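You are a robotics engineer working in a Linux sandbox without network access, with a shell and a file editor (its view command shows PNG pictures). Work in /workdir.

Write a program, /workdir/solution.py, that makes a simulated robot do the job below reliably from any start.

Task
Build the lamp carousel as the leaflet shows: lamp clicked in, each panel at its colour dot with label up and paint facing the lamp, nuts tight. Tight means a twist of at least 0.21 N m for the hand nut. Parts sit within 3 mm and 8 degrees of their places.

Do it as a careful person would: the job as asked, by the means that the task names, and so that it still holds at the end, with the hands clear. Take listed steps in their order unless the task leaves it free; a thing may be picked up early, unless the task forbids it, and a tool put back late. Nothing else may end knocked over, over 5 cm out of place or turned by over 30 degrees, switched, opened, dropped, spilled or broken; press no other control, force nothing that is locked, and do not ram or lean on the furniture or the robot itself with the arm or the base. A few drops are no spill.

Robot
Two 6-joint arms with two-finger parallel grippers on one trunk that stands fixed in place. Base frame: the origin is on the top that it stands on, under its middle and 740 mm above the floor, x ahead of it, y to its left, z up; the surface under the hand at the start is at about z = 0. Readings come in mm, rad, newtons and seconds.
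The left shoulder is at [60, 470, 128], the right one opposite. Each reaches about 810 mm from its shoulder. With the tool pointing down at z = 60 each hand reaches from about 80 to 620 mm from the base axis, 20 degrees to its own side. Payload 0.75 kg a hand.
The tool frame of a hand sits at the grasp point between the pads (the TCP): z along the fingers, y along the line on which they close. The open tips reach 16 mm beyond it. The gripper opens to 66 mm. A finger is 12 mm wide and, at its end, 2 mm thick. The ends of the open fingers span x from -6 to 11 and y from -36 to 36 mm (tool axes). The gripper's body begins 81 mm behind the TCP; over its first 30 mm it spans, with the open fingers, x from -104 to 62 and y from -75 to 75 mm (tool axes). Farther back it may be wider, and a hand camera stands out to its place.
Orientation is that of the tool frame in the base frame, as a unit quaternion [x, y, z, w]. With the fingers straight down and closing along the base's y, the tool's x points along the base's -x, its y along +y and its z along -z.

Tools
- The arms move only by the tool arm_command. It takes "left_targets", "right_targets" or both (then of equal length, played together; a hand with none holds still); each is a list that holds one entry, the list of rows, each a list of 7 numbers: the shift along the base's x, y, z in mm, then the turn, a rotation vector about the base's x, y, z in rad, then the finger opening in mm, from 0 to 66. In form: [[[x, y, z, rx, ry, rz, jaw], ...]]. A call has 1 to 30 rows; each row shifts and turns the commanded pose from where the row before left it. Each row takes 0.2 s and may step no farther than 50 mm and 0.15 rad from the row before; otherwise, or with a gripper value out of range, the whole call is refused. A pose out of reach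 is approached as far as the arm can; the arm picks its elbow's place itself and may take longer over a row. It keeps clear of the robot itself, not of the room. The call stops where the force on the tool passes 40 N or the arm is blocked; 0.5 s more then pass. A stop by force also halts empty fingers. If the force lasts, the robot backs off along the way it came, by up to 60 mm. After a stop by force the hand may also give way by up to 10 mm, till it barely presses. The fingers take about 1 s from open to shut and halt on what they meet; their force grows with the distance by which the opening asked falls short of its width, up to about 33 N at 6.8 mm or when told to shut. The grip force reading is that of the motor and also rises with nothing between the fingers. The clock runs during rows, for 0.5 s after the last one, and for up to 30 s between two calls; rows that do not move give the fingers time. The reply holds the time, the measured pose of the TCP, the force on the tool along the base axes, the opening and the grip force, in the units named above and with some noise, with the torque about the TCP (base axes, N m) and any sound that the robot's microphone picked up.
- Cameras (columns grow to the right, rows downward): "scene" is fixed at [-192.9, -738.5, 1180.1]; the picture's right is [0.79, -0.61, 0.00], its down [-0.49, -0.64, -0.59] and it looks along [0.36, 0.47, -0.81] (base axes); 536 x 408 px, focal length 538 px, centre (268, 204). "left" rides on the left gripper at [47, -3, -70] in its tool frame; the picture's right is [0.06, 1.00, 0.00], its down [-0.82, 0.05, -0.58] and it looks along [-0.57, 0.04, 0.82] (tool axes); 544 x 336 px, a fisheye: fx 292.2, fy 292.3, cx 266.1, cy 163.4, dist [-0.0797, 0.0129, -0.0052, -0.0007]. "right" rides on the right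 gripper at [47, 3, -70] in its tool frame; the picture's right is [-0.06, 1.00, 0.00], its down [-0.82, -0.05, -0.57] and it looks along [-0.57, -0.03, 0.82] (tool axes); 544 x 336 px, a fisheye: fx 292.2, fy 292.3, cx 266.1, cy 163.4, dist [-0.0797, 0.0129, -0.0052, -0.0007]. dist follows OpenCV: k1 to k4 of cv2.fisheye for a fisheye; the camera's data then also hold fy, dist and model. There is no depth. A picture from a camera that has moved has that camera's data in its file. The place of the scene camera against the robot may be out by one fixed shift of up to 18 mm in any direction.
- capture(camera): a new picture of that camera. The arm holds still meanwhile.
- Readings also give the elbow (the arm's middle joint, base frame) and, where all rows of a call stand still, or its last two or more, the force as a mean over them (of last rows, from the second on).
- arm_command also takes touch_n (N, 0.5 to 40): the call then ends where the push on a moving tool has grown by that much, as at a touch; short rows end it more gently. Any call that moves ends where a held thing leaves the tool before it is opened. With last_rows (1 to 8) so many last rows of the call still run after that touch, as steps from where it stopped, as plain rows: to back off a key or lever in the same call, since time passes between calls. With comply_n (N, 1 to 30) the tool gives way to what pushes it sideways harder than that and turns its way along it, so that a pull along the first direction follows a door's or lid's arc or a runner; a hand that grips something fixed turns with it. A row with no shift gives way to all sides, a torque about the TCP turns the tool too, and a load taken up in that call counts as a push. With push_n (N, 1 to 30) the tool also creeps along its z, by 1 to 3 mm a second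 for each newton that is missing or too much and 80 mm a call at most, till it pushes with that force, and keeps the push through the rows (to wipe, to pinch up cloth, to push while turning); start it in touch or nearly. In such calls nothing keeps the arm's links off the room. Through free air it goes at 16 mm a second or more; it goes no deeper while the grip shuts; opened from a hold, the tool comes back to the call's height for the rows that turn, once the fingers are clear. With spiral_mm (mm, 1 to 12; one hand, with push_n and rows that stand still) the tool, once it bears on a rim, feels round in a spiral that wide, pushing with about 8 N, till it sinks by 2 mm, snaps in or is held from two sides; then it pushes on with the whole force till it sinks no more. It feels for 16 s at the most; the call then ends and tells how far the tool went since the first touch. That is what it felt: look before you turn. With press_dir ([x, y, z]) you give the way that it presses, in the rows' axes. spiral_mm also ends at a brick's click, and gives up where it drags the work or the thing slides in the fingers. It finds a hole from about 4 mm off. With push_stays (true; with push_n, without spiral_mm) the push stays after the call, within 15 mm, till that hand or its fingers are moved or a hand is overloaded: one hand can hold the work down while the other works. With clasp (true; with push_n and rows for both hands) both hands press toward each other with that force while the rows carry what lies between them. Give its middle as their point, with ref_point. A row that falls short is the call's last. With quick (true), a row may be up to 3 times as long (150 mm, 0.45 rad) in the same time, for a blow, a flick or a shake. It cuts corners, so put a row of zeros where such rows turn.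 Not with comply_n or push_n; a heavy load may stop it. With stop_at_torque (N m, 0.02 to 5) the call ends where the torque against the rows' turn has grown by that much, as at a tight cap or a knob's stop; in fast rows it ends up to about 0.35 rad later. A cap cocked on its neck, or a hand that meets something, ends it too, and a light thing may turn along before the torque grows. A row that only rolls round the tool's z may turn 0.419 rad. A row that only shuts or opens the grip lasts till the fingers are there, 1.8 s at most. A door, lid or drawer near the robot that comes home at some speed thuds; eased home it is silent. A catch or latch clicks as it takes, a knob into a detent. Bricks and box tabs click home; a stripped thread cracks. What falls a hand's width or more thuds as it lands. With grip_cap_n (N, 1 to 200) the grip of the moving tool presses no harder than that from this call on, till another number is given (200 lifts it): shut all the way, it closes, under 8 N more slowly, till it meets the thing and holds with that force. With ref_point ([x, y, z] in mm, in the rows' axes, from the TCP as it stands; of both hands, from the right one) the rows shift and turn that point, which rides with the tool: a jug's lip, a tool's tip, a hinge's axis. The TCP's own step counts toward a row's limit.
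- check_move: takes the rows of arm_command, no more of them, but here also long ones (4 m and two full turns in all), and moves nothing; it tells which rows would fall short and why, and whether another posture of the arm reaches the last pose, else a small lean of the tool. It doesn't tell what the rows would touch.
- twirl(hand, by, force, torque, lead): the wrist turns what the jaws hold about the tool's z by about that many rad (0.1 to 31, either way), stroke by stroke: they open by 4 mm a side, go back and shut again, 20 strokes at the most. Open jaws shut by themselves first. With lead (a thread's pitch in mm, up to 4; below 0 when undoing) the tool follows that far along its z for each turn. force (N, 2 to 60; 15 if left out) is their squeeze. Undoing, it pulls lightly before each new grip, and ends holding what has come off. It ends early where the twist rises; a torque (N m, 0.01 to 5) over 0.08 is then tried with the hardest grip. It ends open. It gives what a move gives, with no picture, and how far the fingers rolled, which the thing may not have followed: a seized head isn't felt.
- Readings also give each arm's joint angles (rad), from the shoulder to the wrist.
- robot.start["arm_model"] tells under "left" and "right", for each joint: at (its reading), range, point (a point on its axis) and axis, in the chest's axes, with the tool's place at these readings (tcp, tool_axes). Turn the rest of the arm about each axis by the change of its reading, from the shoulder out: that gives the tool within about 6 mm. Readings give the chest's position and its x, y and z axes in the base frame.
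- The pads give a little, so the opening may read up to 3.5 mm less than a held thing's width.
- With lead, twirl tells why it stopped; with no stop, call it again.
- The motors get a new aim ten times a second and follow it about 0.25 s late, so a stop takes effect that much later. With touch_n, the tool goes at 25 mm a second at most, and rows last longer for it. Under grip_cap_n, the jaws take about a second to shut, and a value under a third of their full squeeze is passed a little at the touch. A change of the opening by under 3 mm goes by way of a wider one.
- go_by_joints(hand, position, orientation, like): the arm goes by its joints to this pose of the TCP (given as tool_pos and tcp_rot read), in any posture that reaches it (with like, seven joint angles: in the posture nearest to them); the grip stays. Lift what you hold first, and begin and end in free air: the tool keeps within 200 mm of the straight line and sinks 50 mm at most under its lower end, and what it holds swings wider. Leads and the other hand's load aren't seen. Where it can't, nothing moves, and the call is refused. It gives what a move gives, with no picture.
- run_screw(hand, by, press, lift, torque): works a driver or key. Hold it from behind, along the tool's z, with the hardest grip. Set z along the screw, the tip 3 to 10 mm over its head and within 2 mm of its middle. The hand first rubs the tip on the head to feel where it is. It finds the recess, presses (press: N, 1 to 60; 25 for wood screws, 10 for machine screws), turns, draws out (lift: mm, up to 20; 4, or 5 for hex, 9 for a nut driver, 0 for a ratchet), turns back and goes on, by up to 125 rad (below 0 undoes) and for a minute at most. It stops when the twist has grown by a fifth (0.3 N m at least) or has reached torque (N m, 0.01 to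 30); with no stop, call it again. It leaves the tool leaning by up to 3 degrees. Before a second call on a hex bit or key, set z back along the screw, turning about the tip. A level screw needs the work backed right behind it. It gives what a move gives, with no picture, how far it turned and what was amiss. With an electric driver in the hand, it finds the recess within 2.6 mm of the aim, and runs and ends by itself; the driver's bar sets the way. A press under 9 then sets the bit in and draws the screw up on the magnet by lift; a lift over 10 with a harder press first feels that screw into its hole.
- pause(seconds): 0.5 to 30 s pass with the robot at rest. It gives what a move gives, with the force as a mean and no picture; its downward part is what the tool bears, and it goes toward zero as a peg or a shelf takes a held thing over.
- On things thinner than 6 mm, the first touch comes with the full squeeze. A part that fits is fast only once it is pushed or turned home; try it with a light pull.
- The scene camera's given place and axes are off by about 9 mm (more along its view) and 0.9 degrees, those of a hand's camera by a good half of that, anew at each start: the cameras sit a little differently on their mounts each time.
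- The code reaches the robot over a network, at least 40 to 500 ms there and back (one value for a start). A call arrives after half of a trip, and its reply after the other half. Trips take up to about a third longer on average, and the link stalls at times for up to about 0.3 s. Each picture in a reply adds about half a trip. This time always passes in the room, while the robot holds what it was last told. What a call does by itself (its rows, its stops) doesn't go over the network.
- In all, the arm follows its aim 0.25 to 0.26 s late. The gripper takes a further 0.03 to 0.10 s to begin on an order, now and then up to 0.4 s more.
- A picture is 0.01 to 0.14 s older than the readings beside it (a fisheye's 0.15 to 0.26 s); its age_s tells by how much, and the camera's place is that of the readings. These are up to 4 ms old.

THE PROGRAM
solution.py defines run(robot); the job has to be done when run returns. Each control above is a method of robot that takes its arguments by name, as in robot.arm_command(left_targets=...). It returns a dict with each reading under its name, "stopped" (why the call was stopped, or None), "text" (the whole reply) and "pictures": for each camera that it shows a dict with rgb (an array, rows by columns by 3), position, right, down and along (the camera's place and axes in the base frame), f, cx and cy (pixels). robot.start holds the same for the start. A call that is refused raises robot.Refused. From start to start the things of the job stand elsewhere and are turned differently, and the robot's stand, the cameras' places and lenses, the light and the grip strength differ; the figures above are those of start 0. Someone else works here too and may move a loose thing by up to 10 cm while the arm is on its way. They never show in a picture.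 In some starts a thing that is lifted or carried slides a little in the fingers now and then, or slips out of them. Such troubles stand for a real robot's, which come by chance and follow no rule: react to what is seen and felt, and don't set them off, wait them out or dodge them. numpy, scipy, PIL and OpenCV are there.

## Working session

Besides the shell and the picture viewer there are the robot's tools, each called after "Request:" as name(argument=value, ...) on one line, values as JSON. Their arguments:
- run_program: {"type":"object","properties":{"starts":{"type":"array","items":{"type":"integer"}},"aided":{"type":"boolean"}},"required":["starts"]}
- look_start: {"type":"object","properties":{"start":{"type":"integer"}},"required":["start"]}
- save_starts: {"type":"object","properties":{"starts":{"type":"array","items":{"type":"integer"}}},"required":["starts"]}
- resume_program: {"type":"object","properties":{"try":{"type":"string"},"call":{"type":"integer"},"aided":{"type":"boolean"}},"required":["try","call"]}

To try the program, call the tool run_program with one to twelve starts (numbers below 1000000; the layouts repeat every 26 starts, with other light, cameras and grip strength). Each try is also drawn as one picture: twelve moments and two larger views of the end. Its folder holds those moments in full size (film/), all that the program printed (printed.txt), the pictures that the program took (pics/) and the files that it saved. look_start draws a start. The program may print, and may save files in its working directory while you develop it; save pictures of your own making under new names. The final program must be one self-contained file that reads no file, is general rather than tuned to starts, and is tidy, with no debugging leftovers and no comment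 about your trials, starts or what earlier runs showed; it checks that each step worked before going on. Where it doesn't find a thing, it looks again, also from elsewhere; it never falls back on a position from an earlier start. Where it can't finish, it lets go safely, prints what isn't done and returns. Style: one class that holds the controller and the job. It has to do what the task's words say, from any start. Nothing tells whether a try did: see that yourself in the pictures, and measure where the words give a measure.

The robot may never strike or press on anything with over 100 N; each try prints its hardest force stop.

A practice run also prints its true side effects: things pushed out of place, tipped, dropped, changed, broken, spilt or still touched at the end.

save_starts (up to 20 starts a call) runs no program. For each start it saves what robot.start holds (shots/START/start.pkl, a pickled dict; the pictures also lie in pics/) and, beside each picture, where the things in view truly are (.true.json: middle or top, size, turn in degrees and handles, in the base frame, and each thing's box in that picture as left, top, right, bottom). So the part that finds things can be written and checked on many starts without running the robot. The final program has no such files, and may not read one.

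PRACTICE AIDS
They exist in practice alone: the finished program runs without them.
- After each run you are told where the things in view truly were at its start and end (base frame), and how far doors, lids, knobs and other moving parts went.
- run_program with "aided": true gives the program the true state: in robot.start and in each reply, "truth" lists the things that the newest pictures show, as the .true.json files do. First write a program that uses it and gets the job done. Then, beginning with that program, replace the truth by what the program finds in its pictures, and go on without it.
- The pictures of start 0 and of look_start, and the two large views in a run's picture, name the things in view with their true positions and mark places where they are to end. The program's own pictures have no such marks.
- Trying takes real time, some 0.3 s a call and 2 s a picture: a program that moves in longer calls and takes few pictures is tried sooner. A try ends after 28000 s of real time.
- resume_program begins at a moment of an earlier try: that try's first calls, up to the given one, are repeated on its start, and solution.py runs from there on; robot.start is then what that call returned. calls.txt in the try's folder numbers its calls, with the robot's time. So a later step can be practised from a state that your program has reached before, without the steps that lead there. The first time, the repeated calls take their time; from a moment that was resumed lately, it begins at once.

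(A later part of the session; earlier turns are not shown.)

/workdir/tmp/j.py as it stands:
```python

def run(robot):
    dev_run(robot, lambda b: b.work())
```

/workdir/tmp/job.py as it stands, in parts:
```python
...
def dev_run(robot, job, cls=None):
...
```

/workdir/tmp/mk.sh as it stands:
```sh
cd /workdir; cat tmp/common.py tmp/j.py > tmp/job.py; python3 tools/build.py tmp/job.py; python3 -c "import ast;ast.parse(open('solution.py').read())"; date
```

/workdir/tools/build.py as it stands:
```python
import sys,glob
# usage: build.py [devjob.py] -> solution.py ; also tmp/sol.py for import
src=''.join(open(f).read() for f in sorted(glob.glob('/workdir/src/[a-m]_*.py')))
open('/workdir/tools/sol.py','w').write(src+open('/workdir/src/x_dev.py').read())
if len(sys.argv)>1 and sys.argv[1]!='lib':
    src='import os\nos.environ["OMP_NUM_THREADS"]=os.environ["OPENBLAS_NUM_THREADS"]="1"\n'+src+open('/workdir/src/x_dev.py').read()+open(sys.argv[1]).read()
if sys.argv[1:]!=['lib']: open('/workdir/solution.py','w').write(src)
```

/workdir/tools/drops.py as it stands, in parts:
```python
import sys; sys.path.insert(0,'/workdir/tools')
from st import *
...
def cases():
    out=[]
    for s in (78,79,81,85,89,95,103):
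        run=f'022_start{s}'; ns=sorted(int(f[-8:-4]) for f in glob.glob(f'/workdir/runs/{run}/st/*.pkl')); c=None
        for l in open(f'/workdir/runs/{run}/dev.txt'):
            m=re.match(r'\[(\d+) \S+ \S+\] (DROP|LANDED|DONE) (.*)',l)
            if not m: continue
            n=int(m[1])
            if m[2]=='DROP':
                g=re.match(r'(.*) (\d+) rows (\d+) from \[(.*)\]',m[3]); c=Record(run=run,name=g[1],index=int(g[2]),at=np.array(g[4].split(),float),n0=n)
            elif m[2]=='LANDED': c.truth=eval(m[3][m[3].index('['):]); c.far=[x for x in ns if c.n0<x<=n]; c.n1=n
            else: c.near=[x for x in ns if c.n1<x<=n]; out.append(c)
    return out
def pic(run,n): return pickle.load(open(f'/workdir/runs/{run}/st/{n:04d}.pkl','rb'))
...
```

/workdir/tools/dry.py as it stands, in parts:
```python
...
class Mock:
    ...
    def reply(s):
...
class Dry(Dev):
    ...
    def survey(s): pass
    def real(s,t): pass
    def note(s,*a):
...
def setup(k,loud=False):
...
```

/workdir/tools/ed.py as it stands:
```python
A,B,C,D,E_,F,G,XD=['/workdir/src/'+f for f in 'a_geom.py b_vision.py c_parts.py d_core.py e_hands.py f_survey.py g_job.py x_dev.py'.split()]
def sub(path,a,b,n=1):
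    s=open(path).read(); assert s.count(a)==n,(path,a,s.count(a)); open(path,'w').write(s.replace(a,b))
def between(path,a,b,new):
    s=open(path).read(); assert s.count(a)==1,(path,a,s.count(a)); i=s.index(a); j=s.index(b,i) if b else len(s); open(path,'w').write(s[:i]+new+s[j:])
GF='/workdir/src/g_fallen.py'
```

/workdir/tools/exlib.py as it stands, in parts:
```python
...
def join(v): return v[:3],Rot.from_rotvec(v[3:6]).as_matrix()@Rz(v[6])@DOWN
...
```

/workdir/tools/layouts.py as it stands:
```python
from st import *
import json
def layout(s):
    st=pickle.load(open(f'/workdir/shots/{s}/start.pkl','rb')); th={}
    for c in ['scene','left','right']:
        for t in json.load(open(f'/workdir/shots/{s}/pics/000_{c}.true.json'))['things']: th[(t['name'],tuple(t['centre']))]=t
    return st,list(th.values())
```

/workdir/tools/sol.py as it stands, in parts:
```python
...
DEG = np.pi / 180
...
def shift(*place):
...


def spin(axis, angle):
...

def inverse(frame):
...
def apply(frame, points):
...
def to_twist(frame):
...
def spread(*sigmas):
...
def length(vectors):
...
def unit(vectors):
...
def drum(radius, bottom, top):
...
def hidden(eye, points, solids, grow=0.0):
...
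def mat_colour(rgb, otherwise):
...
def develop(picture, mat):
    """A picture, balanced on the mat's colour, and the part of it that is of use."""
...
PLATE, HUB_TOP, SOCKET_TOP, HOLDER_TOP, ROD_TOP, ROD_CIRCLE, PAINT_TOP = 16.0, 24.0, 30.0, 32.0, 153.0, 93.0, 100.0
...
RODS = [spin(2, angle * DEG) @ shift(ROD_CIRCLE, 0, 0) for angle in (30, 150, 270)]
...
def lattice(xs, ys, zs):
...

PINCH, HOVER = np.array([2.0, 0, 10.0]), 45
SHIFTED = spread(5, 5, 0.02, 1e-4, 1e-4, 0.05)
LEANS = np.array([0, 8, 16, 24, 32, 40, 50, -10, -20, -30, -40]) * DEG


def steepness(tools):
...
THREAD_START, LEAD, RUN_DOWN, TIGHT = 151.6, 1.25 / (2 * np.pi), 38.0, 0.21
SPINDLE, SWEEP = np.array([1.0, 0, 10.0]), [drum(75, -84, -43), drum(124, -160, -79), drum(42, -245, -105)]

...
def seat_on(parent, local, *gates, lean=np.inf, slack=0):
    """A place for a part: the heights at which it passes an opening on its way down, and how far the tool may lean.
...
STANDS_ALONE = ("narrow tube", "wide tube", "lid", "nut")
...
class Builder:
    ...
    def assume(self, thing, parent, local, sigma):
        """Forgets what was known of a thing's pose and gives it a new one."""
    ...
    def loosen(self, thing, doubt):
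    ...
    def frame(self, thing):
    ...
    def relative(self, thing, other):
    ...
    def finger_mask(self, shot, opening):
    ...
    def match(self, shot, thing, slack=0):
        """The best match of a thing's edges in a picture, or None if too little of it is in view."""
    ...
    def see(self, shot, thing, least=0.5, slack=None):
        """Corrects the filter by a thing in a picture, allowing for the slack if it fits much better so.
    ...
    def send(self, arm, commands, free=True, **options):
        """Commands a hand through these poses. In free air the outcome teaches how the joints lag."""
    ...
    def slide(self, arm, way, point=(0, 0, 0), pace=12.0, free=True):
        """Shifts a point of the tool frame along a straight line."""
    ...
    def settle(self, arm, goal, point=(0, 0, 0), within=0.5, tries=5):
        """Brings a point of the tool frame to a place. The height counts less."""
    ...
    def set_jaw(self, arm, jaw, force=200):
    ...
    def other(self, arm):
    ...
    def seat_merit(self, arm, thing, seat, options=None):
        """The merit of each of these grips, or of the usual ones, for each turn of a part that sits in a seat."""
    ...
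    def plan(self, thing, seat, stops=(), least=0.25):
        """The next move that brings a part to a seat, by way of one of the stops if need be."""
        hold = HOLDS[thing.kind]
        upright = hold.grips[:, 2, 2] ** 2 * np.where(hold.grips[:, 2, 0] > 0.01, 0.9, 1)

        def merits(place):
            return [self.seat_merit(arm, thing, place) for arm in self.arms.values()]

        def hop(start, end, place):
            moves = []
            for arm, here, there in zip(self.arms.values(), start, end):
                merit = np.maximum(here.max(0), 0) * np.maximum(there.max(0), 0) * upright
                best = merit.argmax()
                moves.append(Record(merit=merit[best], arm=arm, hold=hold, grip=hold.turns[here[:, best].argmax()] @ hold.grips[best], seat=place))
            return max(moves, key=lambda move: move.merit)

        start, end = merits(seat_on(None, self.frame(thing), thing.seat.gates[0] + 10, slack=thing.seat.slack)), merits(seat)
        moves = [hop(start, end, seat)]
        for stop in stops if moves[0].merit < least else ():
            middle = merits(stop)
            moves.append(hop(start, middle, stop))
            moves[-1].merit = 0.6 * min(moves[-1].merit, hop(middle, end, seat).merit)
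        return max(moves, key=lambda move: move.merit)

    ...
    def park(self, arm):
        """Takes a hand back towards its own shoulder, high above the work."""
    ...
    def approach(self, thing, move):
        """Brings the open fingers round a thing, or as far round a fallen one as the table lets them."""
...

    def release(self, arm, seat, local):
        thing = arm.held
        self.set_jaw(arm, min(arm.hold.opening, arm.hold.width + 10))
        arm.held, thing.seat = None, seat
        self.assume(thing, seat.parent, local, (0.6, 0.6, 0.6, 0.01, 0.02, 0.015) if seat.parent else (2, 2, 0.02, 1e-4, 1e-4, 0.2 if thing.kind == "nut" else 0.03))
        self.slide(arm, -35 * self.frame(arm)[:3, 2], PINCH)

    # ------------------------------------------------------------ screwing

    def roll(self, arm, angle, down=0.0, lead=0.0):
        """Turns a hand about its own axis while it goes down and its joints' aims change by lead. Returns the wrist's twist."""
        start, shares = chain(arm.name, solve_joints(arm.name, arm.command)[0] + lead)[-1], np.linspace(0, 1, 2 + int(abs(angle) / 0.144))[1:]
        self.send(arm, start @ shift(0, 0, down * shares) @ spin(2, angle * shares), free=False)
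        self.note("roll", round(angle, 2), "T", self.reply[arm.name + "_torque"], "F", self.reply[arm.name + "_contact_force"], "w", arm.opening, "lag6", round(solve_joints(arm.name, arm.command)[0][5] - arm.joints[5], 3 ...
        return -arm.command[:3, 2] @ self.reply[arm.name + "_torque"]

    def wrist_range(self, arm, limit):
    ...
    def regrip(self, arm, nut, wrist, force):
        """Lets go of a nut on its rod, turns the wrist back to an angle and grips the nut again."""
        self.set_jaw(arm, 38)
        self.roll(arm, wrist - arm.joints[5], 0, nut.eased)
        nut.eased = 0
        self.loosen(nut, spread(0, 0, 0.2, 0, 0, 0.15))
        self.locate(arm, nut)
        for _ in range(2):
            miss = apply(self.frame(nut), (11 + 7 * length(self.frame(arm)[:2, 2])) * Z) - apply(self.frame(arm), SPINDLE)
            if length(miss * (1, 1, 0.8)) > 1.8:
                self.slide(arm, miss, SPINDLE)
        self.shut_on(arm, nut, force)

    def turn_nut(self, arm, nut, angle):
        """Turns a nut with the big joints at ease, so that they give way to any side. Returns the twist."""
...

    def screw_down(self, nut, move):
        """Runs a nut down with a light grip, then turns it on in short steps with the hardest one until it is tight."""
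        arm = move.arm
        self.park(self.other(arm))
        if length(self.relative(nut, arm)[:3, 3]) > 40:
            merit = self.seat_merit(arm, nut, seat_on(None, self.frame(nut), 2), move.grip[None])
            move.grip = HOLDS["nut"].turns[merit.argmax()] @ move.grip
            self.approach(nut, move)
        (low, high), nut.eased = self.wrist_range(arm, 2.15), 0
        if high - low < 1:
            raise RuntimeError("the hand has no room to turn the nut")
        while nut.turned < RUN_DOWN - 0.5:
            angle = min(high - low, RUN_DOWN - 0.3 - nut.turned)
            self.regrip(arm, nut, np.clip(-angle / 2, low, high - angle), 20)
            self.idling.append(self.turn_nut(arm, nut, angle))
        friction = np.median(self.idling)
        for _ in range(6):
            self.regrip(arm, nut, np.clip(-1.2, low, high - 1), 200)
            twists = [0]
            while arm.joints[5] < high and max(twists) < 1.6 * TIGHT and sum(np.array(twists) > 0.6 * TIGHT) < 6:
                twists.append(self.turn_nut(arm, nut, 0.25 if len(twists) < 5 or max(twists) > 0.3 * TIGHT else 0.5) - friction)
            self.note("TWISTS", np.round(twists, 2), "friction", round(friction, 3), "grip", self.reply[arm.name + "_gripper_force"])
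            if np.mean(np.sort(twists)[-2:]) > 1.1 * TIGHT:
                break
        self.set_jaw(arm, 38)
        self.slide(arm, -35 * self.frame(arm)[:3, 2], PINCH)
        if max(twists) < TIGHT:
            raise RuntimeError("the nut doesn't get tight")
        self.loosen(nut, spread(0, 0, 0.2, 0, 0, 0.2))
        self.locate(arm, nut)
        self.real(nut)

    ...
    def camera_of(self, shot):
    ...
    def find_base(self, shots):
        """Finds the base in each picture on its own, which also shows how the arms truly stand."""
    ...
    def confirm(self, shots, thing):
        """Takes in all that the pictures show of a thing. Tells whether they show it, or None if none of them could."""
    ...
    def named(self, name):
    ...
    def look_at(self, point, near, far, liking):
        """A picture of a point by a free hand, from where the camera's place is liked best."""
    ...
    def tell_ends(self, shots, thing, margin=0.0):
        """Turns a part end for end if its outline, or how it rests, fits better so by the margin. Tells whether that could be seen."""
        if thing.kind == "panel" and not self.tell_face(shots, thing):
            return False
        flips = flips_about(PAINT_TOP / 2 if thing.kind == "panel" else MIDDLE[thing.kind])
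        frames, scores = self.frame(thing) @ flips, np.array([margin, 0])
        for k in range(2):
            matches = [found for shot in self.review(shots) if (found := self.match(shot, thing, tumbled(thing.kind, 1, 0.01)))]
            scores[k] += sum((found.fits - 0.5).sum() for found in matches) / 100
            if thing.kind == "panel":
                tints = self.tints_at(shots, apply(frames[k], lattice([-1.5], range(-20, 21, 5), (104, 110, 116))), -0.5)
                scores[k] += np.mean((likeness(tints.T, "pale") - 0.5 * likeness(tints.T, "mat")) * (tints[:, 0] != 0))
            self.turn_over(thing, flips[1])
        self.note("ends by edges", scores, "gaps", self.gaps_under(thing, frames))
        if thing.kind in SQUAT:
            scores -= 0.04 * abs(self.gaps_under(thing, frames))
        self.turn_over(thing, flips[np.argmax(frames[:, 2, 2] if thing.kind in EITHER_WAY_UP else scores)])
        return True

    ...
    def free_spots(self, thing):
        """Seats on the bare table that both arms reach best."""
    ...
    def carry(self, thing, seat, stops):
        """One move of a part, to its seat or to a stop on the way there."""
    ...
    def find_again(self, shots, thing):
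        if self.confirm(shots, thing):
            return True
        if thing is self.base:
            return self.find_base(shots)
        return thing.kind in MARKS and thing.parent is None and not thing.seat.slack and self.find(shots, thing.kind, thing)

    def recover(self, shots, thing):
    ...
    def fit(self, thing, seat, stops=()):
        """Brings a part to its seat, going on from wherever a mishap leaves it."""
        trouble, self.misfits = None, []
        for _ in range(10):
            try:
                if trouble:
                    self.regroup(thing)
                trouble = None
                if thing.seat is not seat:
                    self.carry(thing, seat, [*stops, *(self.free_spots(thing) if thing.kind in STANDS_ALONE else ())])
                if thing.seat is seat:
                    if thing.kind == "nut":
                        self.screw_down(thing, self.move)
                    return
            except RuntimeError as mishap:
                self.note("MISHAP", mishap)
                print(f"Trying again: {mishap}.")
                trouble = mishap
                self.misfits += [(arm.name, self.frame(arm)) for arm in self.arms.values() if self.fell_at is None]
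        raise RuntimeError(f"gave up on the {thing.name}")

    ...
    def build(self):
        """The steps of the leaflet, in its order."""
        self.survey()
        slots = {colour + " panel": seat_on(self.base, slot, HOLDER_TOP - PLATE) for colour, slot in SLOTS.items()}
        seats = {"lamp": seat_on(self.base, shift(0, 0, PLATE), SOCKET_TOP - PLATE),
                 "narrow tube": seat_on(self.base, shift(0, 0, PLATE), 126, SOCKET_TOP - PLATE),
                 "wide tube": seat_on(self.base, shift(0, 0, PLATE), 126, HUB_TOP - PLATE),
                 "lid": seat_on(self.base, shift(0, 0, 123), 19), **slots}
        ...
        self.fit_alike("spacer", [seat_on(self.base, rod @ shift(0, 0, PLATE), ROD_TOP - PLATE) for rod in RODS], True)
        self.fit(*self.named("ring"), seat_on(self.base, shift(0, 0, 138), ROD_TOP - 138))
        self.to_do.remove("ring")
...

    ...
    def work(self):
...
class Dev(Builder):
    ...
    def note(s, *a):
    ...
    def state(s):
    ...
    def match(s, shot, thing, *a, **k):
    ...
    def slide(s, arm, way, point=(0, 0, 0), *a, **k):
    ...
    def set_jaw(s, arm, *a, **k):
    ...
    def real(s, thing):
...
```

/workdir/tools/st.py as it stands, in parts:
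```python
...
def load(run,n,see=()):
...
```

```bash
cd /workdir; cat > tmp/e.py <<'E'
from ed import *
sub(C,'''SHIFTED = spread(5, 5, 0.02, 1e-4, 1e-4, 0.05)
''','''SHIFTED = spread(5, 5, 0.02, 1e-4, 1e-4, 0.05)
# A panel has play in its slot. It stands upright, or leans to one side until it touches both walls.
STANCES = shift(np.array([0, 0.5, -0.5]), 0, 0) @ spin(1, np.array([0, -4.2, 4.2]) * DEG)
''')
sub(C,'np.array([1.0, 0, 10.0]), [drum(75','np.array([1.6, 0, 10.0]), [drum(75')
sub(E_,'''    def release(self, arm, seat, local):
        thing = arm.held
        self.set_jaw''','''    def release(self, arm, seat, local):
        """Lets go of a part. A panel is first held loosely until it has come to rest."""
        thing = arm.held
        if thing.kind == "panel":
            self.set_jaw(arm, LOOSELY)
            self.send(arm, [arm.command] * 6, free=False)
        self.set_jaw''')
sub(C,'PINCH, HOVER = np.array([2.0, 0, 10.0]), 45','PINCH, HOVER, LOOSELY = np.array([2.0, 0, 10.0]), 45, 6')
sub(E_,'''    # ------------------------------------------------------------ screwing
''','''    def leans(self, panel):
        """Tells whether a panel leans in its slot, from pictures that show it nearly edge-on."""
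        slot, scores = self.frame(self.base) @ panel.seat.local, np.zeros(len(STANCES))
        edges = apply(slot, lattice([0], (-25, 25), (60, 90, 118)))

        def liking(eye):
            way = unit(apply(inverse(slot), eye) - 80 * Z)
            return 0.15 * (way[0] > 0) - 2 * abs(abs(way[0]) - 0.3) - abs(way[2] - 0.55) - hidden(eye, edges, solids).mean()

        def suppose(stance):
            self.assume(panel, self.base, panel.seat.local @ stance, (0.4, 0.6, 0.3, 0.003, 0.003, 0.008))

        for _ in range(4):
            solids = self.solids((panel, self.left, self.right), cameras=True)
            shot = self.look_at(apply(slot, 55 * Z), 170, 280, liking)
            for k, stance in enumerate(STANCES if self.see(shot, self.base, 0.45) else ()):
                suppose(stance)
                if found := self.match(shot, panel):
                    scores[k] += (found.fits - 0.5) @ found.edges[:, 2] / 120 - 0.2 * found.surprise
            self.note("STANCE", panel.name, scores.round(1), "way", unit(apply(inverse(slot), self.camera_of(shot)[:3, 3]) - 80 * Z))
            if scores.max() > max(np.median(scores) + 10, 0):
                break
        suppose(STANCES[scores.argmax()])
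        self.real(panel)
        return scores.argmax() > 0

    def stand_upright(self, panel):
        """Nudges a panel that leans with loosely closed fingers, until it stands upright."""
        for _ in range(3):
            if not self.leans(panel):
                return
            move = self.plan(panel, panel.seat)
            self.note("STRAIGHTEN", panel.name, move.arm.name, round(move.merit, 3), "lean", round(np.arccos(-move.grip[2, 2] * 0.99999) / DEG))
            if move.merit <= 0:
                break
            self.park(self.other(move.arm))
            self.approach(panel, move)
            self.set_jaw(move.arm, LOOSELY)
            self.settle(move.arm, apply(self.frame(self.base) @ panel.seat.local @ move.grip, PINCH), PINCH, 0.8)
            move.arm.held = panel
            self.release(move.arm, panel.seat, panel.seat.local)
        print(f"The {panel.name} may still lean in its slot.")

    # ------------------------------------------------------------ screwing
''')
between(E_,'''        friction = np.median(self.idling)
''','''        self.set_jaw(arm, 38)
        self.slide(arm, -35 * self.frame(arm)[:3, 2], PINCH)
        if max''','''        twists = [0]
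        for _ in range(6):
            self.regrip(arm, nut, np.clip(-1.2, low, high - 1), 200)
            if self.tighten(arm, nut, high, twists):
                break
''')
sub(E_,'''        if max(twists) < TIGHT:
''','''        if max(twists) < 1.1 * TIGHT:
''')
sub(E_,'''    def screw_down(self, nut, move):
''','''    def tighten(self, arm, nut, limit, twists):
        """Turns a nut on in short steps, but not so far that it works out of the fingers. Tells whether it is tight."""
        start, opening = self.relative(nut, arm)[:2, 3], arm.opening
        while arm.joints[5] < limit and length(self.relative(nut, arm)[:2, 3] - start) < 2.5 and arm.opening > opening - 1.3:
            twists.append(self.turn_nut(arm, nut, 0.25) - np.median(self.idling))
            self.note("TWISTS", np.round(twists, 2), "grip", self.reply[arm.name + "_gripper_force"])
            if twists[-1] > 1.6 * TIGHT or sum(np.array(twists) > 1.1 * TIGHT) > 3:
                return True
        return False

    def screw_down(self, nut, move):
''')
sub(G,'''                    if thing.kind == "nut":
                        self.screw_down(thing, self.move)
''','''                    if thing.kind == "panel":
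                        self.stand_upright(thing)
                    if thing.kind == "nut":
                        self.screw_down(thing, self.move)
''')
sub(G,'''        self.fit(*self.named("ring"), seat_on''','''        for name in slots:
            self.fit(*self.named(name), slots[name])
        self.fit(*self.named("ring"), seat_on''')
sub(G,'''        if thing is self.base:
            return self.find_base(shots)
''','''        if thing is self.base:
            self.loosen(thing, 9 * SHIFTED)
            return self.confirm(shots, thing) or self.find_base(shots)
''')
E
PYTHONPATH=tools python3 tmp/e.py; python3 tools/build.py lib
cat > tmp/t.py <<'E'
import sys; sys.path.insert(0,'/workdir/tools')
from drops import *
def shots_of(b,run,which):
    shots=[]
    for n in which:
        st,name,pc=pic(run,n); arm=b.arms[name]
        s=develop(pc,mat_colour(pc['rgb'],arm.mat)); s.arm=arm; s.joints=[a.joints for a in st['arms'].values()]; s.free&=~b.finger_mask(s,st['arms'][name].opening); s.marks=[]; s.n=n; shots.append(s)
    return shots
run='025_start123'; ns=sorted(int(f[-8:-4]) for f in glob.glob(f'/workdir/runs/{run}/st/*.pkl')); far=[n for n in ns if 718<n<=738]
for seed in range(3):
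    b,_=load(run,far[-1]); b.rng=np.random.default_rng(seed); Dev.quiet=seed>0; S=shots_of(b,run,far); old=b.base.local.copy()
    print(b.find_again(S,b.base), to_twist(inverse(old)@b.base.local)*np.repeat([1,1/DEG],3)); Dev.quiet=True
E
python3 tmp/t.py | cut -c1-150
```

```text
[737 0s cpu1]   l sees base n122 sh0.36 sur14.9 [ 5.6  3.7 -2.6] [ 0.3 -0.2  0.4] sg [1.9 1.4 1.5] [0.2 0.2 0.2]
[737 0s cpu1]   l sees base n39 sh0.11 sur0.1 [-0.3 -0.4  0.1] [-0.  0. -0.] sg [1.6 1.5 1.3] [0.2 0.2 0.2]
[737 0s cpu1]   l sees base n106 sh0.20 sur7.3 [ 3.3  1.6 -0.9] [ 0.2 -0.3  0.1] sg [1.4 1.3 0.9] [0.2 0.2 0.2]
[737 0s cpu1]   l sees base n55 sh0.31 sur3.3 [ 2.   1.5 -1.3] [ 0.2 -0.2  0.1] sg [1.5 1.3 1.1] [0.2 0.2 0.2]
[737 0s cpu1]   r sees base n168 sh0.42 sur15.5 [7.  1.1 0.2] [ 0.1 -0.3 -0.6] sg [1.8 1.3 1.5] [0.2 0.2 0.2]
[737 0s cpu1]   r sees base n42 sh0.47 sur3.1 [-0.9 -1.6 -1.6] [-0.2  0.2 -0.1] sg [1.6 1.4 1.2] [0.2 0.2 0.2]
[737 0s cpu1]   r sees base n115 sh0.26 sur1.7 [-0.4 -0.4 -0.2] [-0.1  0.1 -0.3] sg [1.4 1.3 0.9] [0.2 0.2 0.2]
[737 0s cpu2]   r sees base n93 sh0.29 sur2.5 [-2.3 -0.3  0.2] [-0.   0.2  0.1] sg [1.5 1.4 1.1] [0.2 0.2 0.2]
[737 0s cpu2] confirm base nnnnnnnn
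[737 0s cpu2]   l sees base n122 sh0.80 sur2.8 [5.6 5.9 2. ] [-0.2  0.  -7.2] sg [15.1 15.1  1.6] [0.2 0.2 8.6]
[737 0s cpu2]   l sees base n71 sh0.71 sur0.2 [-0.6 -0.8  0.3] [-0.1 -0.  -0.1] sg [2.2 2.  1.3] [0.2 0.2 0.3]
[737 0s cpu2]   l sees base n121 sh0.71 sur1.6 [ 1.4 -0.2  0.8] [-0.  -0.   0.1] sg [1.9 1.6 0.9] [0.2 0.2 0.3]
[737 0s cpu2]   l sees base n53 sh0.76 sur1.6 [ 1.3 -0.6  0.9] [-0.1 -0.   0.1] sg [1.7 1.4 1.1] [0.2 0.2 0.2]
[737 0s cpu2]   r sees base n181 sh0.82 sur5.1 [ 2.5 -2.2 -0.6] [-0.1 -0.1  0. ] sg [2.  1.5 1.5] [0.2 0.2 0.2]
[737 0s cpu2]   r sees base n56 sh0.85 sur1.5 [ 0.3 -1.7 -0.8] [-0.1 -0.   0. ] sg [1.7 1.4 1.2] [0.2 0.2 0.2]
[737 0s cpu2]   r sees base n119 sh0.83 sur4.4 [ 0.8 -2.4  0.1] [-0.2 -0.  -0. ] sg [1.4 1.4 0.9] [0.2 0.2 0.2]
[737 0s cpu2]   r sees base n97 sh0.72 sur1.5 [ 1.  -1.2 -0.6] [-0.1 -0.1  0.1] sg [1.5 1.3 1. ] [0.2 0.2 0.2]
[737 0s cpu2] confirm base YYYYYYYY
True [ 7.63  4.46  0.02  0.    0.   -7.07]
True [ 7.65  4.38  0.02  0.    0.   -7.09]
True [ 7.61  4.32  0.02  0.    0.   -7.1 ]
```

```bash
cd /workdir; cat > tmp/e.py <<'E'
from ed import *
sub(E_,'''        start, opening = self.relative(nut, arm)[:2, 3], arm.opening
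''','''        start = self.relative(nut, arm)[:2, 3]
''')
sub(E_,'arm.opening > opening - 1.3:','arm.opening > arm.hold.width - 0.7:')
E
PYTHONPATH=tools python3 tmp/e.py
cat > tmp/j_tip.py <<'E'
class Tipper(Dev):
    def stand_upright(s, panel):
        Dev.stand_upright(s, panel)
        late = 'spacer' not in s.to_do
        if s.rng.random() < (0.5 if late else 0.34):
            move = s.plan(panel, panel.seat); k = s.rng.choice([1, 2]); s.note('TIP', panel.name, k, 'late' if late else 'early', round(move.merit, 3))
            if move.merit <= 0: return
            s.park(s.other(move.arm)); s.approach(panel, move); s.set_jaw(move.arm, LOOSELY)
            s.settle(move.arm, apply(s.frame(s.base) @ panel.seat.local @ STANCES[k] @ move.grip, PINCH), PINCH, 1.5, 2)
            move.arm.held = panel; s.release(move.arm, panel.seat, panel.seat.local)
            Dev.stand_upright(s, panel)


def run(robot):
    dev_run(robot, lambda b: b.work(), Tipper)
E
cp tmp/j_tip.py tmp/j.py; python3 tools/build.py lib; sed -i 's/    def real(s,t): pass/    def real(s,t): pass\n    def match(s,*a): return None/' tools/dry.py; cat >> tools/dry.py <<'E'
E
cat > tmp/t.py <<'E'
import sys; sys.path.insert(0,'/workdir/tools')
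from dry import *
Dev.quiet=True
class D2(Dry):
    def leans(s,p):
        s.k=getattr(s,'k',0)+1
        slot=s.frame(s.base)@p.seat.local; solids=s.solids((p,s.left,s.right),cameras=True); edges = apply(slot, lattice([0], (-25, 25), (60, 90, 118)))
        def liking(eye):
            way = unit(apply(inverse(slot), eye) - 80 * Z)
            return 0.15 * (way[0] > 0) - 2 * abs(abs(way[0]) - 0.3) - abs(way[2] - 0.55) - hidden(eye, edges, solids).mean()
        if s.k%2:
            arm=s.look_at(apply(slot,55*Z),170,280,liking).arm; eye=s.frame(arm.camera)[:3,3]; w=unit(apply(inverse(slot), eye) - 80 * Z)
            s.story.append(f'<{arm.name[0]} {w[0]:.2f} {w[2]:.2f} h{hidden(eye, edges, solids).mean():.1f}>')
        s.assume(p,s.base,p.seat.local@STANCES[s.k%2*s.rng.choice([1,2])],(.4,.6,.3,.003,.003,.008)); return s.k%2
    def note(s,*a):
        if a[0]=='STRAIGHTEN': s.story.append(f'S{a[2][0]}{a[5]}({a[3]:.2f})'); s.k+=(a[3]<=0)
        Dry.note(s,*a)
for k in map(int,sys.argv[1:]):
    t0=time.process_time(); b,m=setup(k); b.__class__=D2
    for arm in b.arms.values(): b.park(arm)
    b.work(); print(k,f'cpu{time.process_time()-t0:.0f} calls {b.robot.n} t{m.t:.0f}',' '.join(b.story),'BAD',len(m.bad),m.bad[:2],flush=True)
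E
(python3 tmp/t.py 24 15 > tmp/o1 2>&1 & python3 tmp/t.py 0 13 > tmp/o2 2>&1; wait); cat tmp/o1 tmp/o2
```

```text
The carousel is built.
24 cpu69 calls 919 t1613 lam:R0(1.00) nar:R0(1.00) wid:R0(1.00) lid:R0(.40) blu:L16(.89) <l 0.33 0.51 h0.0> Sr0(0.86) yel:L32(.32) <l 0.32 0.48 h0.0> Sr0(0.97) red:R32(.27) (no watch) (no watch) <r 0.35 0.42 h0.0> Sr0(0.99) ora:L20(.64) <l 0.27 0.53 h0.0> Sr0(0.97) gre:L16(.64) <l 0.31 0.65 h0.0> Sr0(0.99) pur:L40(.12) <r 0.32 0.55 h0.0> Sr0(0.87) spa:R24(.42) spa:R0(.53) spa:R16(.57) <r 0.26 0.55 h0.0> Sr0(0.97) <l 0.31 0.51 h0.0> Sl16(0.90) <l 0.30 0.64 h0.0> Sr0(0.98) <r 0.28 0.57 h0.0> Sr0(0.99) <r 0.24 0.60 h0.0> Sr0(0.87) <r 0.31 0.59 h0.0> Sr0(0.99) rin:L16(.70) nut:R4(.31) nut:R0(.51) nut:R0(.50) BAD 0 []
The carousel is built.
15 cpu118 calls 1001 t1733 lam:R0(1.00) nar:R8(.95) wid:R8(.96) lid:R0(.40) blu:R24(.49) <r 0.29 0.62 h0.0> Sr0(1.00) yel:L10(.46) yel:R0(.86) <r 0.27 0.58 h0.0> Sr0(0.94) red:L24(.67) ~ <r 0.28 0.55 h0.0> Sr0(0.95) ora:L24(.66) <l 0.28 0.63 h0.0> Sr32(0.56) gre:L8(.89) <r -0.32 0.43 h0.0> Sl16(0.86) pur:L8(.76) <l 0.32 0.52 h0.0> Sr0(1.00) spa:R16(.07) spa:L40(.10) spa:R16(.56) spa:R16(.56) <r 0.36 0.58 h0.0> Sr0(0.94) <r 0.31 0.57 h0.0> Sr0(1.00) <l 0.33 0.67 h0.0> Sr24(0.73) <l 0.28 0.57 h0.0> Sl16(0.86) <l 0.30 0.56 h0.0> Sr0(1.00) <r 0.25 0.58 h0.0> Sr0(0.95) rin:L16(.70) nut:R0(.01) nut:L12(.01) nut:R0(.51) nut:R0(.51) BAD 0 []
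Stopped: gave up on the nut. Not done: nut, nut, nut.
0 cpu95 calls 807 t1207 lam:R0(1.00) nar:R8(.98) wid:R8(.98) lid:R0(.40) blu:L0(.98) <l 0.25 0.53 h0.0> Sl0(0.98) yel:L0(.96) <l 0.36 0.55 h0.0> Sr0(0.99) red:L0(.45) red:R8(.75) <r 0.31 0.61 h0.0> Sr0(0.97) ora:L0(.90) <l 0.25 0.65 h0.0> Sl0(0.91) gre:L0(.83) <l 0.31 0.57 h0.0> Sr0(1.00) pur:L10(.74) <r 0.31 0.47 h0.0> Sr0(0.92) spa:R32(.32) spa:R16(.52) spa:R16(.55) <r 0.28 0.54 h0.0> Sr0(0.99) <l 0.23 0.55 h0.0> Sl0(0.98) <l 0.31 0.54 h0.0> Sr8(0.90) <r 0.29 0.49 h0.0> Sr0(1.00) <r 0.34 0.70 h0.0> Sr0(0.91) <r 0.33 0.54 h0.0> Sr0(0.97) rin:L0(.86) nut:R0(.13) nut:R12(.09) nut:R12(.09) nut:R12(.09) nut:R12(.09) nut:R12(.09) nut:R12(.09) nut:R12(.09) nut:R12(.09) nut:R12(.09) BAD 0 []
The carousel is built.
13 cpu109 calls 994 t1735 lam:R16(.92) nar:R24(.83) wid:R24(.83) lid:R16(.29) blu:L0(.99) <l 0.37 0.77 h0.0> Sl0(0.99) yel:L0(.66) <l 0.29 0.57 h0.0> Sl8(0.95) red:L10(.44) red:R0(.91) <r 0.34 0.86 h0.0> Sr0(0.99) ora:L0(.92) <l 0.32 0.56 h0.0> Sl0(0.88) gre:L20(.50) <l 0.29 0.57 h0.0> Sl0(1.00) pur:L10(.73) <r 0.31 0.53 h0.0> Sl8(0.91) spa:R32(.20) spa:L16(.33) spa:R32(.32) spa:R16(.52) <r 0.31 0.56 h0.0> Sl0(0.97) <l 0.34 0.54 h0.0> Sl0(0.99) <l 0.27 0.54 h0.0> Sl0(0.88) <l 0.33 0.57 h0.0> Sl0(0.99) <l 0.31 0.52 h0.0> Sl8(0.95) <l -0.32 0.57 h0.0> Sr8(0.96) rin:L0(.86) nut:R0(.51) nut:L0(.51) nut:R0(.18) nut:L0(.51) BAD 0 []
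```

```bash
cd /workdir; cat >> tmp/t.py <<'E'
    nut=b.move and [t for t in b.named('nut')]
    pickle.dump(b.state(),open('/workdir/tmp/dead.pkl','wb'))
E
python3 tmp/t.py 0 | cut -c1-60; cat > tmp/t2.py <<'E'
import sys; sys.path.insert(0,'/workdir/tools')
from dry import *
b=Dry.__new__(Dry); b.__dict__.update(pickle.load(open('/workdir/tmp/dead.pkl','rb')))
print('base',b.base.local[:3,3])
seats=[seat_on(b.base, rod @ shift(0, 0, ROD_TOP - 3), 3, lean=7 * DEG) for rod in RODS]
for n in b.named('nut'):
    print(n.local[:3,3], n.seat.gates, [(m.arm.name,round(m.merit,3)) for m in (b.plan(n,s) for s in seats)])
for s in seats: print(apply(b.base.local,s.local[:3,3]),[b.seat_merit(a,n,s).max(0).round(2) for a in b.arms.values()])
for n in b.named('nut'):
  for sp in b.free_spots(n): print(sp.local[:3,3],[b.seat_merit(a,n,sp).max(0).round(2)[:5] for a in b.arms.values()], [round(b.plan(n,s,[sp]).merit,2) for s in seats])
  print()
E
python3 tmp/t2.py
```

```text
Stopped: gave up on the nut. Not done: nut, nut, nut.
0 cpu102 calls 807 t1207 lam:R0(1.00) nar:R8(.98) wid:R8(.98
base [191.02  -4.99  -0.  ]
[ -44. -100.    0.] (0,) [('right', np.float64(0.048)), ('right', np.float64(0.253)), ('right', np.float64(0.453))]
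[  60. -105.    0.] (0,) [('right', np.float64(0.012)), ('right', np.float64(0.015)), ('right', np.float64(0.017))]
[ 171.46 -172.1     0.  ] (0,) [('right', np.float64(0.013)), ('right', np.float64(0.209)), ('right', np.float64(0.374))]
[273.14  38.66 150.  ] [array([0.94, 0.66, 0.24, 0.05, 0.  , 0.  , 0.  , 0.  , 0.05, 0.  ]), array([-1.  , -0.72,  0.15,  0.04,  0.  ,  0.  ,  0.  ,  0.  ,  0.03,  0.  ])]
[112.15  44.3  150.  ] [array([0.94, 0.66, 0.24, 0.05, 0.  , 0.  , 0.  , 0.  , 0.05, 0.  ]), array([0.53, 0.6 , 0.24, 0.05, 0.  , 0.  , 0.  , 0.  , 0.04, 0.  ])]
[187.76 -97.93 150.  ] [array([-1.  , -0.72, -0.27,  0.01,  0.  ,  0.  ,  0.  ,  0.  ,  0.01,  0.  ]), array([0.94, 0.66, 0.24, 0.05, 0.  , 0.  , 0.  , 0.  , 0.05, 0.  ])]
[ 60. 105.   0.] [array([ 0.43,  0.32, -1.  , -1.  ,  0.39]), array([ 0.31,  0.48, -1.  , -1.  , -1.  ])] [np.float64(0.09), np.float64(0.25), np.float64(0.45)]
[340. -35.   0.] [array([-1., -1., -1., -1., -1.]), array([-1., -1., -1., -1., -1.])] [np.float64(0.05), np.float64(0.25), np.float64(0.45)]
[340.  70.   0.] [array([ 0.48, -1.  , -1.  , -1.  ,  0.42]), array([-1., -1., -1., -1., -1.])] [np.float64(0.05), np.float64(0.25), np.float64(0.45)]
[130. 140.   0.] [array([-1., -1., -1., -1., -1.]), array([-1., -1., -1., -1., -1.])] [np.float64(0.05), np.float64(0.25), np.float64(0.45)]
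[ 305. -105.    0.] [array([-1., -1., -1., -1., -1.]), array([-1., -1., -1., -1., -1.])] [np.float64(0.05), np.float64(0.25), np.float64(0.45)]
[340. 105.   0.] [array([0.53, 0.51, 0.48, 0.45, 0.43]), array([-1., -1., -1., -1., -1.])] [np.float64(0.05), np.float64(0.25), np.float64(0.45)]
[  60. -175.    0.] [array([-1. , -1. , -1. , -1. ,  0.2]), array([0.54, 0.51, 0.48, 0.44, 0.4 ])] [np.float64(0.05), np.float64(0.25), np.float64(0.45)]
[ 270. -140.    0.] [array([-1., -1., -1., -1., -1.]), array([-1., -1., -1., -1., -1.])] [np.float64(0.05), np.float64(0.25), np.float64(0.45)]
[305. 140.   0.] [array([0.54, 0.51, 0.48, 0.45, 0.42]), array([-1., -1., -1., -1., -1.])] [np.float64(0.05), np.float64(0.25), np.float64(0.45)]
[200. 175.   0.] [array([0.48, 0.47, 0.47, 0.44, 0.41]), array([-1., -1., -1., -1., -1.])] [np.float64(0.05), np.float64(0.25), np.float64(0.45)]
[ 340. -140.    0.] [array([-1., -1., -1., -1., -1.]), array([0.54, 0.51, 0.48, 0.45, 0.43])] [np.float64(0.05), np.float64(0.25), np.float64(0.45)]
[270. 175.   0.] [array([0.54, 0.51, 0.48, 0.45, 0.41]), array([-1., -1., -1., -1., -1.])] [np.float64(0.05), np.float64(0.25), np.float64(0.45)]

[  60. -105.    0.] [array([ 0.3, -1. , -1. , -1. , -1. ]), array([ 0.4, -1. , -1. , -1. , -1. ])] [np.float64(0.09), np.float64(0.09), np.float64(0.09)]
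[340.  35.   0.] [array([-1., -1., -1., -1., -1.]), array([-1., -1., -1., -1., -1.])] [np.float64(0.01), np.float64(0.02), np.float64(0.02)]
[340. -70.   0.] [array([-1., -1., -1., -1., -1.]), array([ 0.3, -1. , -1. , -1. , -1. ])] [np.float64(0.01), np.float64(0.1), np.float64(0.1)]
[  60. -140.    0.] [array([-1.  , -1.  ,  0.29,  0.41, -1.  ]), array([0.52, 0.5 , 0.48, 0.45, 0.4 ])] [np.float64(0.04), np.float64(0.1), np.float64(0.1)]
[130. 140.   0.] [array([-1., -1., -1., -1., -1.]), array([-1., -1., -1., -1., -1.])] [np.float64(0.01), np.float64(0.02), np.float64(0.02)]
[305. 105.   0.] [array([-1., -1., -1., -1., -1.]), array([-1., -1., -1., -1., -1.])] [np.float64(0.01), np.float64(0.02), np.float64(0.02)]
[340. 105.   0.] [array([0.53, 0.51, 0.48, 0.45, 0.43]), array([-1., -1., -1., -1., -1.])] [np.float64(0.01), np.float64(0.02), np.float64(0.02)]
[  60. -175.    0.] [array([-1. , -1. , -1. , -1. ,  0.2]), array([0.54, 0.51, 0.48, 0.44, 0.4 ])] [np.float64(0.04), np.float64(0.1), np.float64(0.1)]
[270. 140.   0.] [array([ 0.37, -1.  , -1.  , -1.  ,  0.34]), array([-1., -1., -1., -1., -1.])] [np.float64(0.01), np.float64(0.02), np.float64(0.02)]
[305. 140.   0.] [array([0.54, 0.51, 0.48, 0.45, 0.42]), array([-1., -1., -1., -1., -1.])] [np.float64(0.01), np.float64(0.02), np.float64(0.02)]
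[200. 175.   0.] [array([0.48, 0.47, 0.47, 0.44, 0.41]), array([-1., -1., -1., -1., -1.])] [np.float64(0.01), np.float64(0.02), np.float64(0.02)]
[ 340. -140.    0.] [array([-1., -1., -1., -1., -1.]), array([0.54, 0.51, 0.48, 0.45, 0.43])] [np.float64(0.04), np.float64(0.11), np.float64(0.11)]

[ 60. 105.   0.] [array([ 0.43,  0.32, -1.  , -1.  ,  0.39]), array([ 0.31,  0.48, -1.  , -1.  , -1.  ])] [np.float64(0.07), np.float64(0.21), np.float64(0.37)]
[340. -35.   0.] [array([-1., -1., -1., -1., -1.]), array([-1., -1., -1., -1., -1.])] [np.float64(0.01), np.float64(0.21), np.float64(0.37)]
[340.  70.   0.] [array([ 0.48, -1.  , -1.  , -1.  ,  0.42]), array([-1., -1., -1., -1., -1.])] [np.float64(0.02), np.float64(0.21), np.float64(0.37)]
[130. 140.   0.] [array([-1., -1., -1., -1., -1.]), array([-1., -1., -1., -1., -1.])] [np.float64(0.01), np.float64(0.21), np.float64(0.37)]
[ 305. -105.    0.] [array([-1., -1., -1., -1., -1.]), array([-1., -1., -1., -1., -1.])] [np.float64(0.01), np.float64(0.21), np.float64(0.37)]
[340. 105.   0.] [array([0.53, 0.51, 0.48, 0.45, 0.43]), array([-1., -1., -1., -1., -1.])] [np.float64(0.01), np.float64(0.21), np.float64(0.37)]
[  60. -175.    0.] [array([-1. , -1. , -1. , -1. ,  0.2]), array([0.54, 0.51, 0.48, 0.44, 0.4 ])] [np.float64(0.04), np.float64(0.21), np.float64(0.37)]
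[ 270. -140.    0.] [array([-1., -1., -1., -1., -1.]), array([-1., -1., -1., -1., -1.])] [np.float64(0.01), np.float64(0.21), np.float64(0.37)]
[ 130. -175.    0.] [array([-1., -1., -1., -1., -1.]), array([0.52, 0.49, 0.46, 0.43, 0.4 ])] [np.float64(0.04), np.float64(0.21), np.float64(0.37)]
[305. 140.   0.] [array([0.54, 0.51, 0.48, 0.45, 0.42]), array([-1., -1., -1., -1., -1.])] [np.float64(0.01), np.float64(0.21), np.float64(0.37)]
[200. 175.   0.] [array([0.48, 0.47, 0.47, 0.44, 0.41]), array([-1., -1., -1., -1., -1.])] [np.float64(0.01), np.float64(0.21), np.float64(0.37)]
[235. 175.   0.] [array([0.54, 0.51, 0.48, 0.45, 0.41]), array([-1., -1., -1., -1., -1.])] [np.float64(0.01), np.float64(0.21), np.float64(0.37)]
```

```bash
cd /workdir; cat > tmp/e.py <<'E'
from ed import *
sub(E_,'''        def merits(place):
            return [self.seat_merit(arm, thing, place) for arm in self.arms.values()]
''','''        def merits(place):
            return [self.seat_merit(arm, thing, place) for arm in self.arms.values()]

        def lifting(frame, place):
            return merits(seat_on(None, frame, place.gates[0] + 10, slack=place.slack))
''')
sub(E_,'''start, end = merits(seat_on(None, self.frame(thing), thing.seat.gates[0] + 10, slack=thing.seat.slack)), merits(seat)''','''start, end = lifting(self.frame(thing), thing.seat), merits(seat)''')
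sub(E_,'''            middle = merits(stop)
''','''            middle = lifting(self.frame(stop.parent) @ stop.local, stop)
''')
sub(G,'''        trouble, self.misfits = None, []
''','''        trouble, moves, self.misfits = None, 0, []
''')
sub(G,'''                    self.carry(thing, seat, [*stops, *(self.free_spots(thing) if thing.kind in STANDS_ALONE else ())])
''','''                    spots = self.free_spots(thing) if thing.kind in STANDS_ALONE else []
                    self.carry(thing, seat, [*stops, *spots] if moves < 2 else [])
                    moves += 1
''')
sub(G,'''                trouble = mishap
''','''                trouble, moves = mishap, 0
''')
E
PYTHONPATH=tools python3 tmp/e.py; python3 tools/build.py lib; (python3 tmp/t.py 0 > tmp/o1 2>&1 & python3 tmp/t.py 15 > tmp/o2 2>&1; wait); sed 's/<[^>]*> //g' tmp/o1 tmp/o2; bash tmp/mk.sh
```

```text
The carousel is built.
0 cpu93 calls 954 t1662 lam:R0(1.00) nar:R8(.98) wid:R8(.98) lid:R0(.40) blu:L0(.98) Sl0(0.98) yel:L0(.96) Sr0(0.99) red:L0(.45) red:R8(.75) Sr0(0.97) ora:L0(.90) Sl0(0.91) gre:L0(.83) Sr0(1.00) pur:L10(.74) Sr0(0.92) spa:R32(.32) spa:R16(.52) spa:R16(.55) Sr0(0.99) Sl0(0.98) Sr8(0.90) Sr0(1.00) Sr0(0.91) Sr0(0.97) rin:L0(.86) nut:R8(.07) nut:R0(.25) nut:R0(.37) BAD 0 []
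The carousel is built.
15 cpu106 calls 1001 t1733 lam:R0(1.00) nar:R8(.95) wid:R8(.96) lid:R0(.40) blu:R24(.49) Sr0(1.00) yel:L10(.46) yel:R0(.86) Sr0(0.94) red:L24(.67) ~ Sr0(0.95) ora:L24(.66) Sr32(0.56) gre:L8(.89) Sl16(0.86) pur:L8(.76) Sr0(1.00) spa:R16(.06) spa:L40(.10) spa:R16(.56) spa:R16(.56) Sr0(0.94) Sr0(1.00) Sr24(0.73) Sl16(0.86) Sr0(1.00) Sr0(0.95) rin:L16(.70) nut:R0(.01) nut:L12(.01) nut:R0(.51) nut:R0(.51) BAD 0 []
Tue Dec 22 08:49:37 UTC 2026
```

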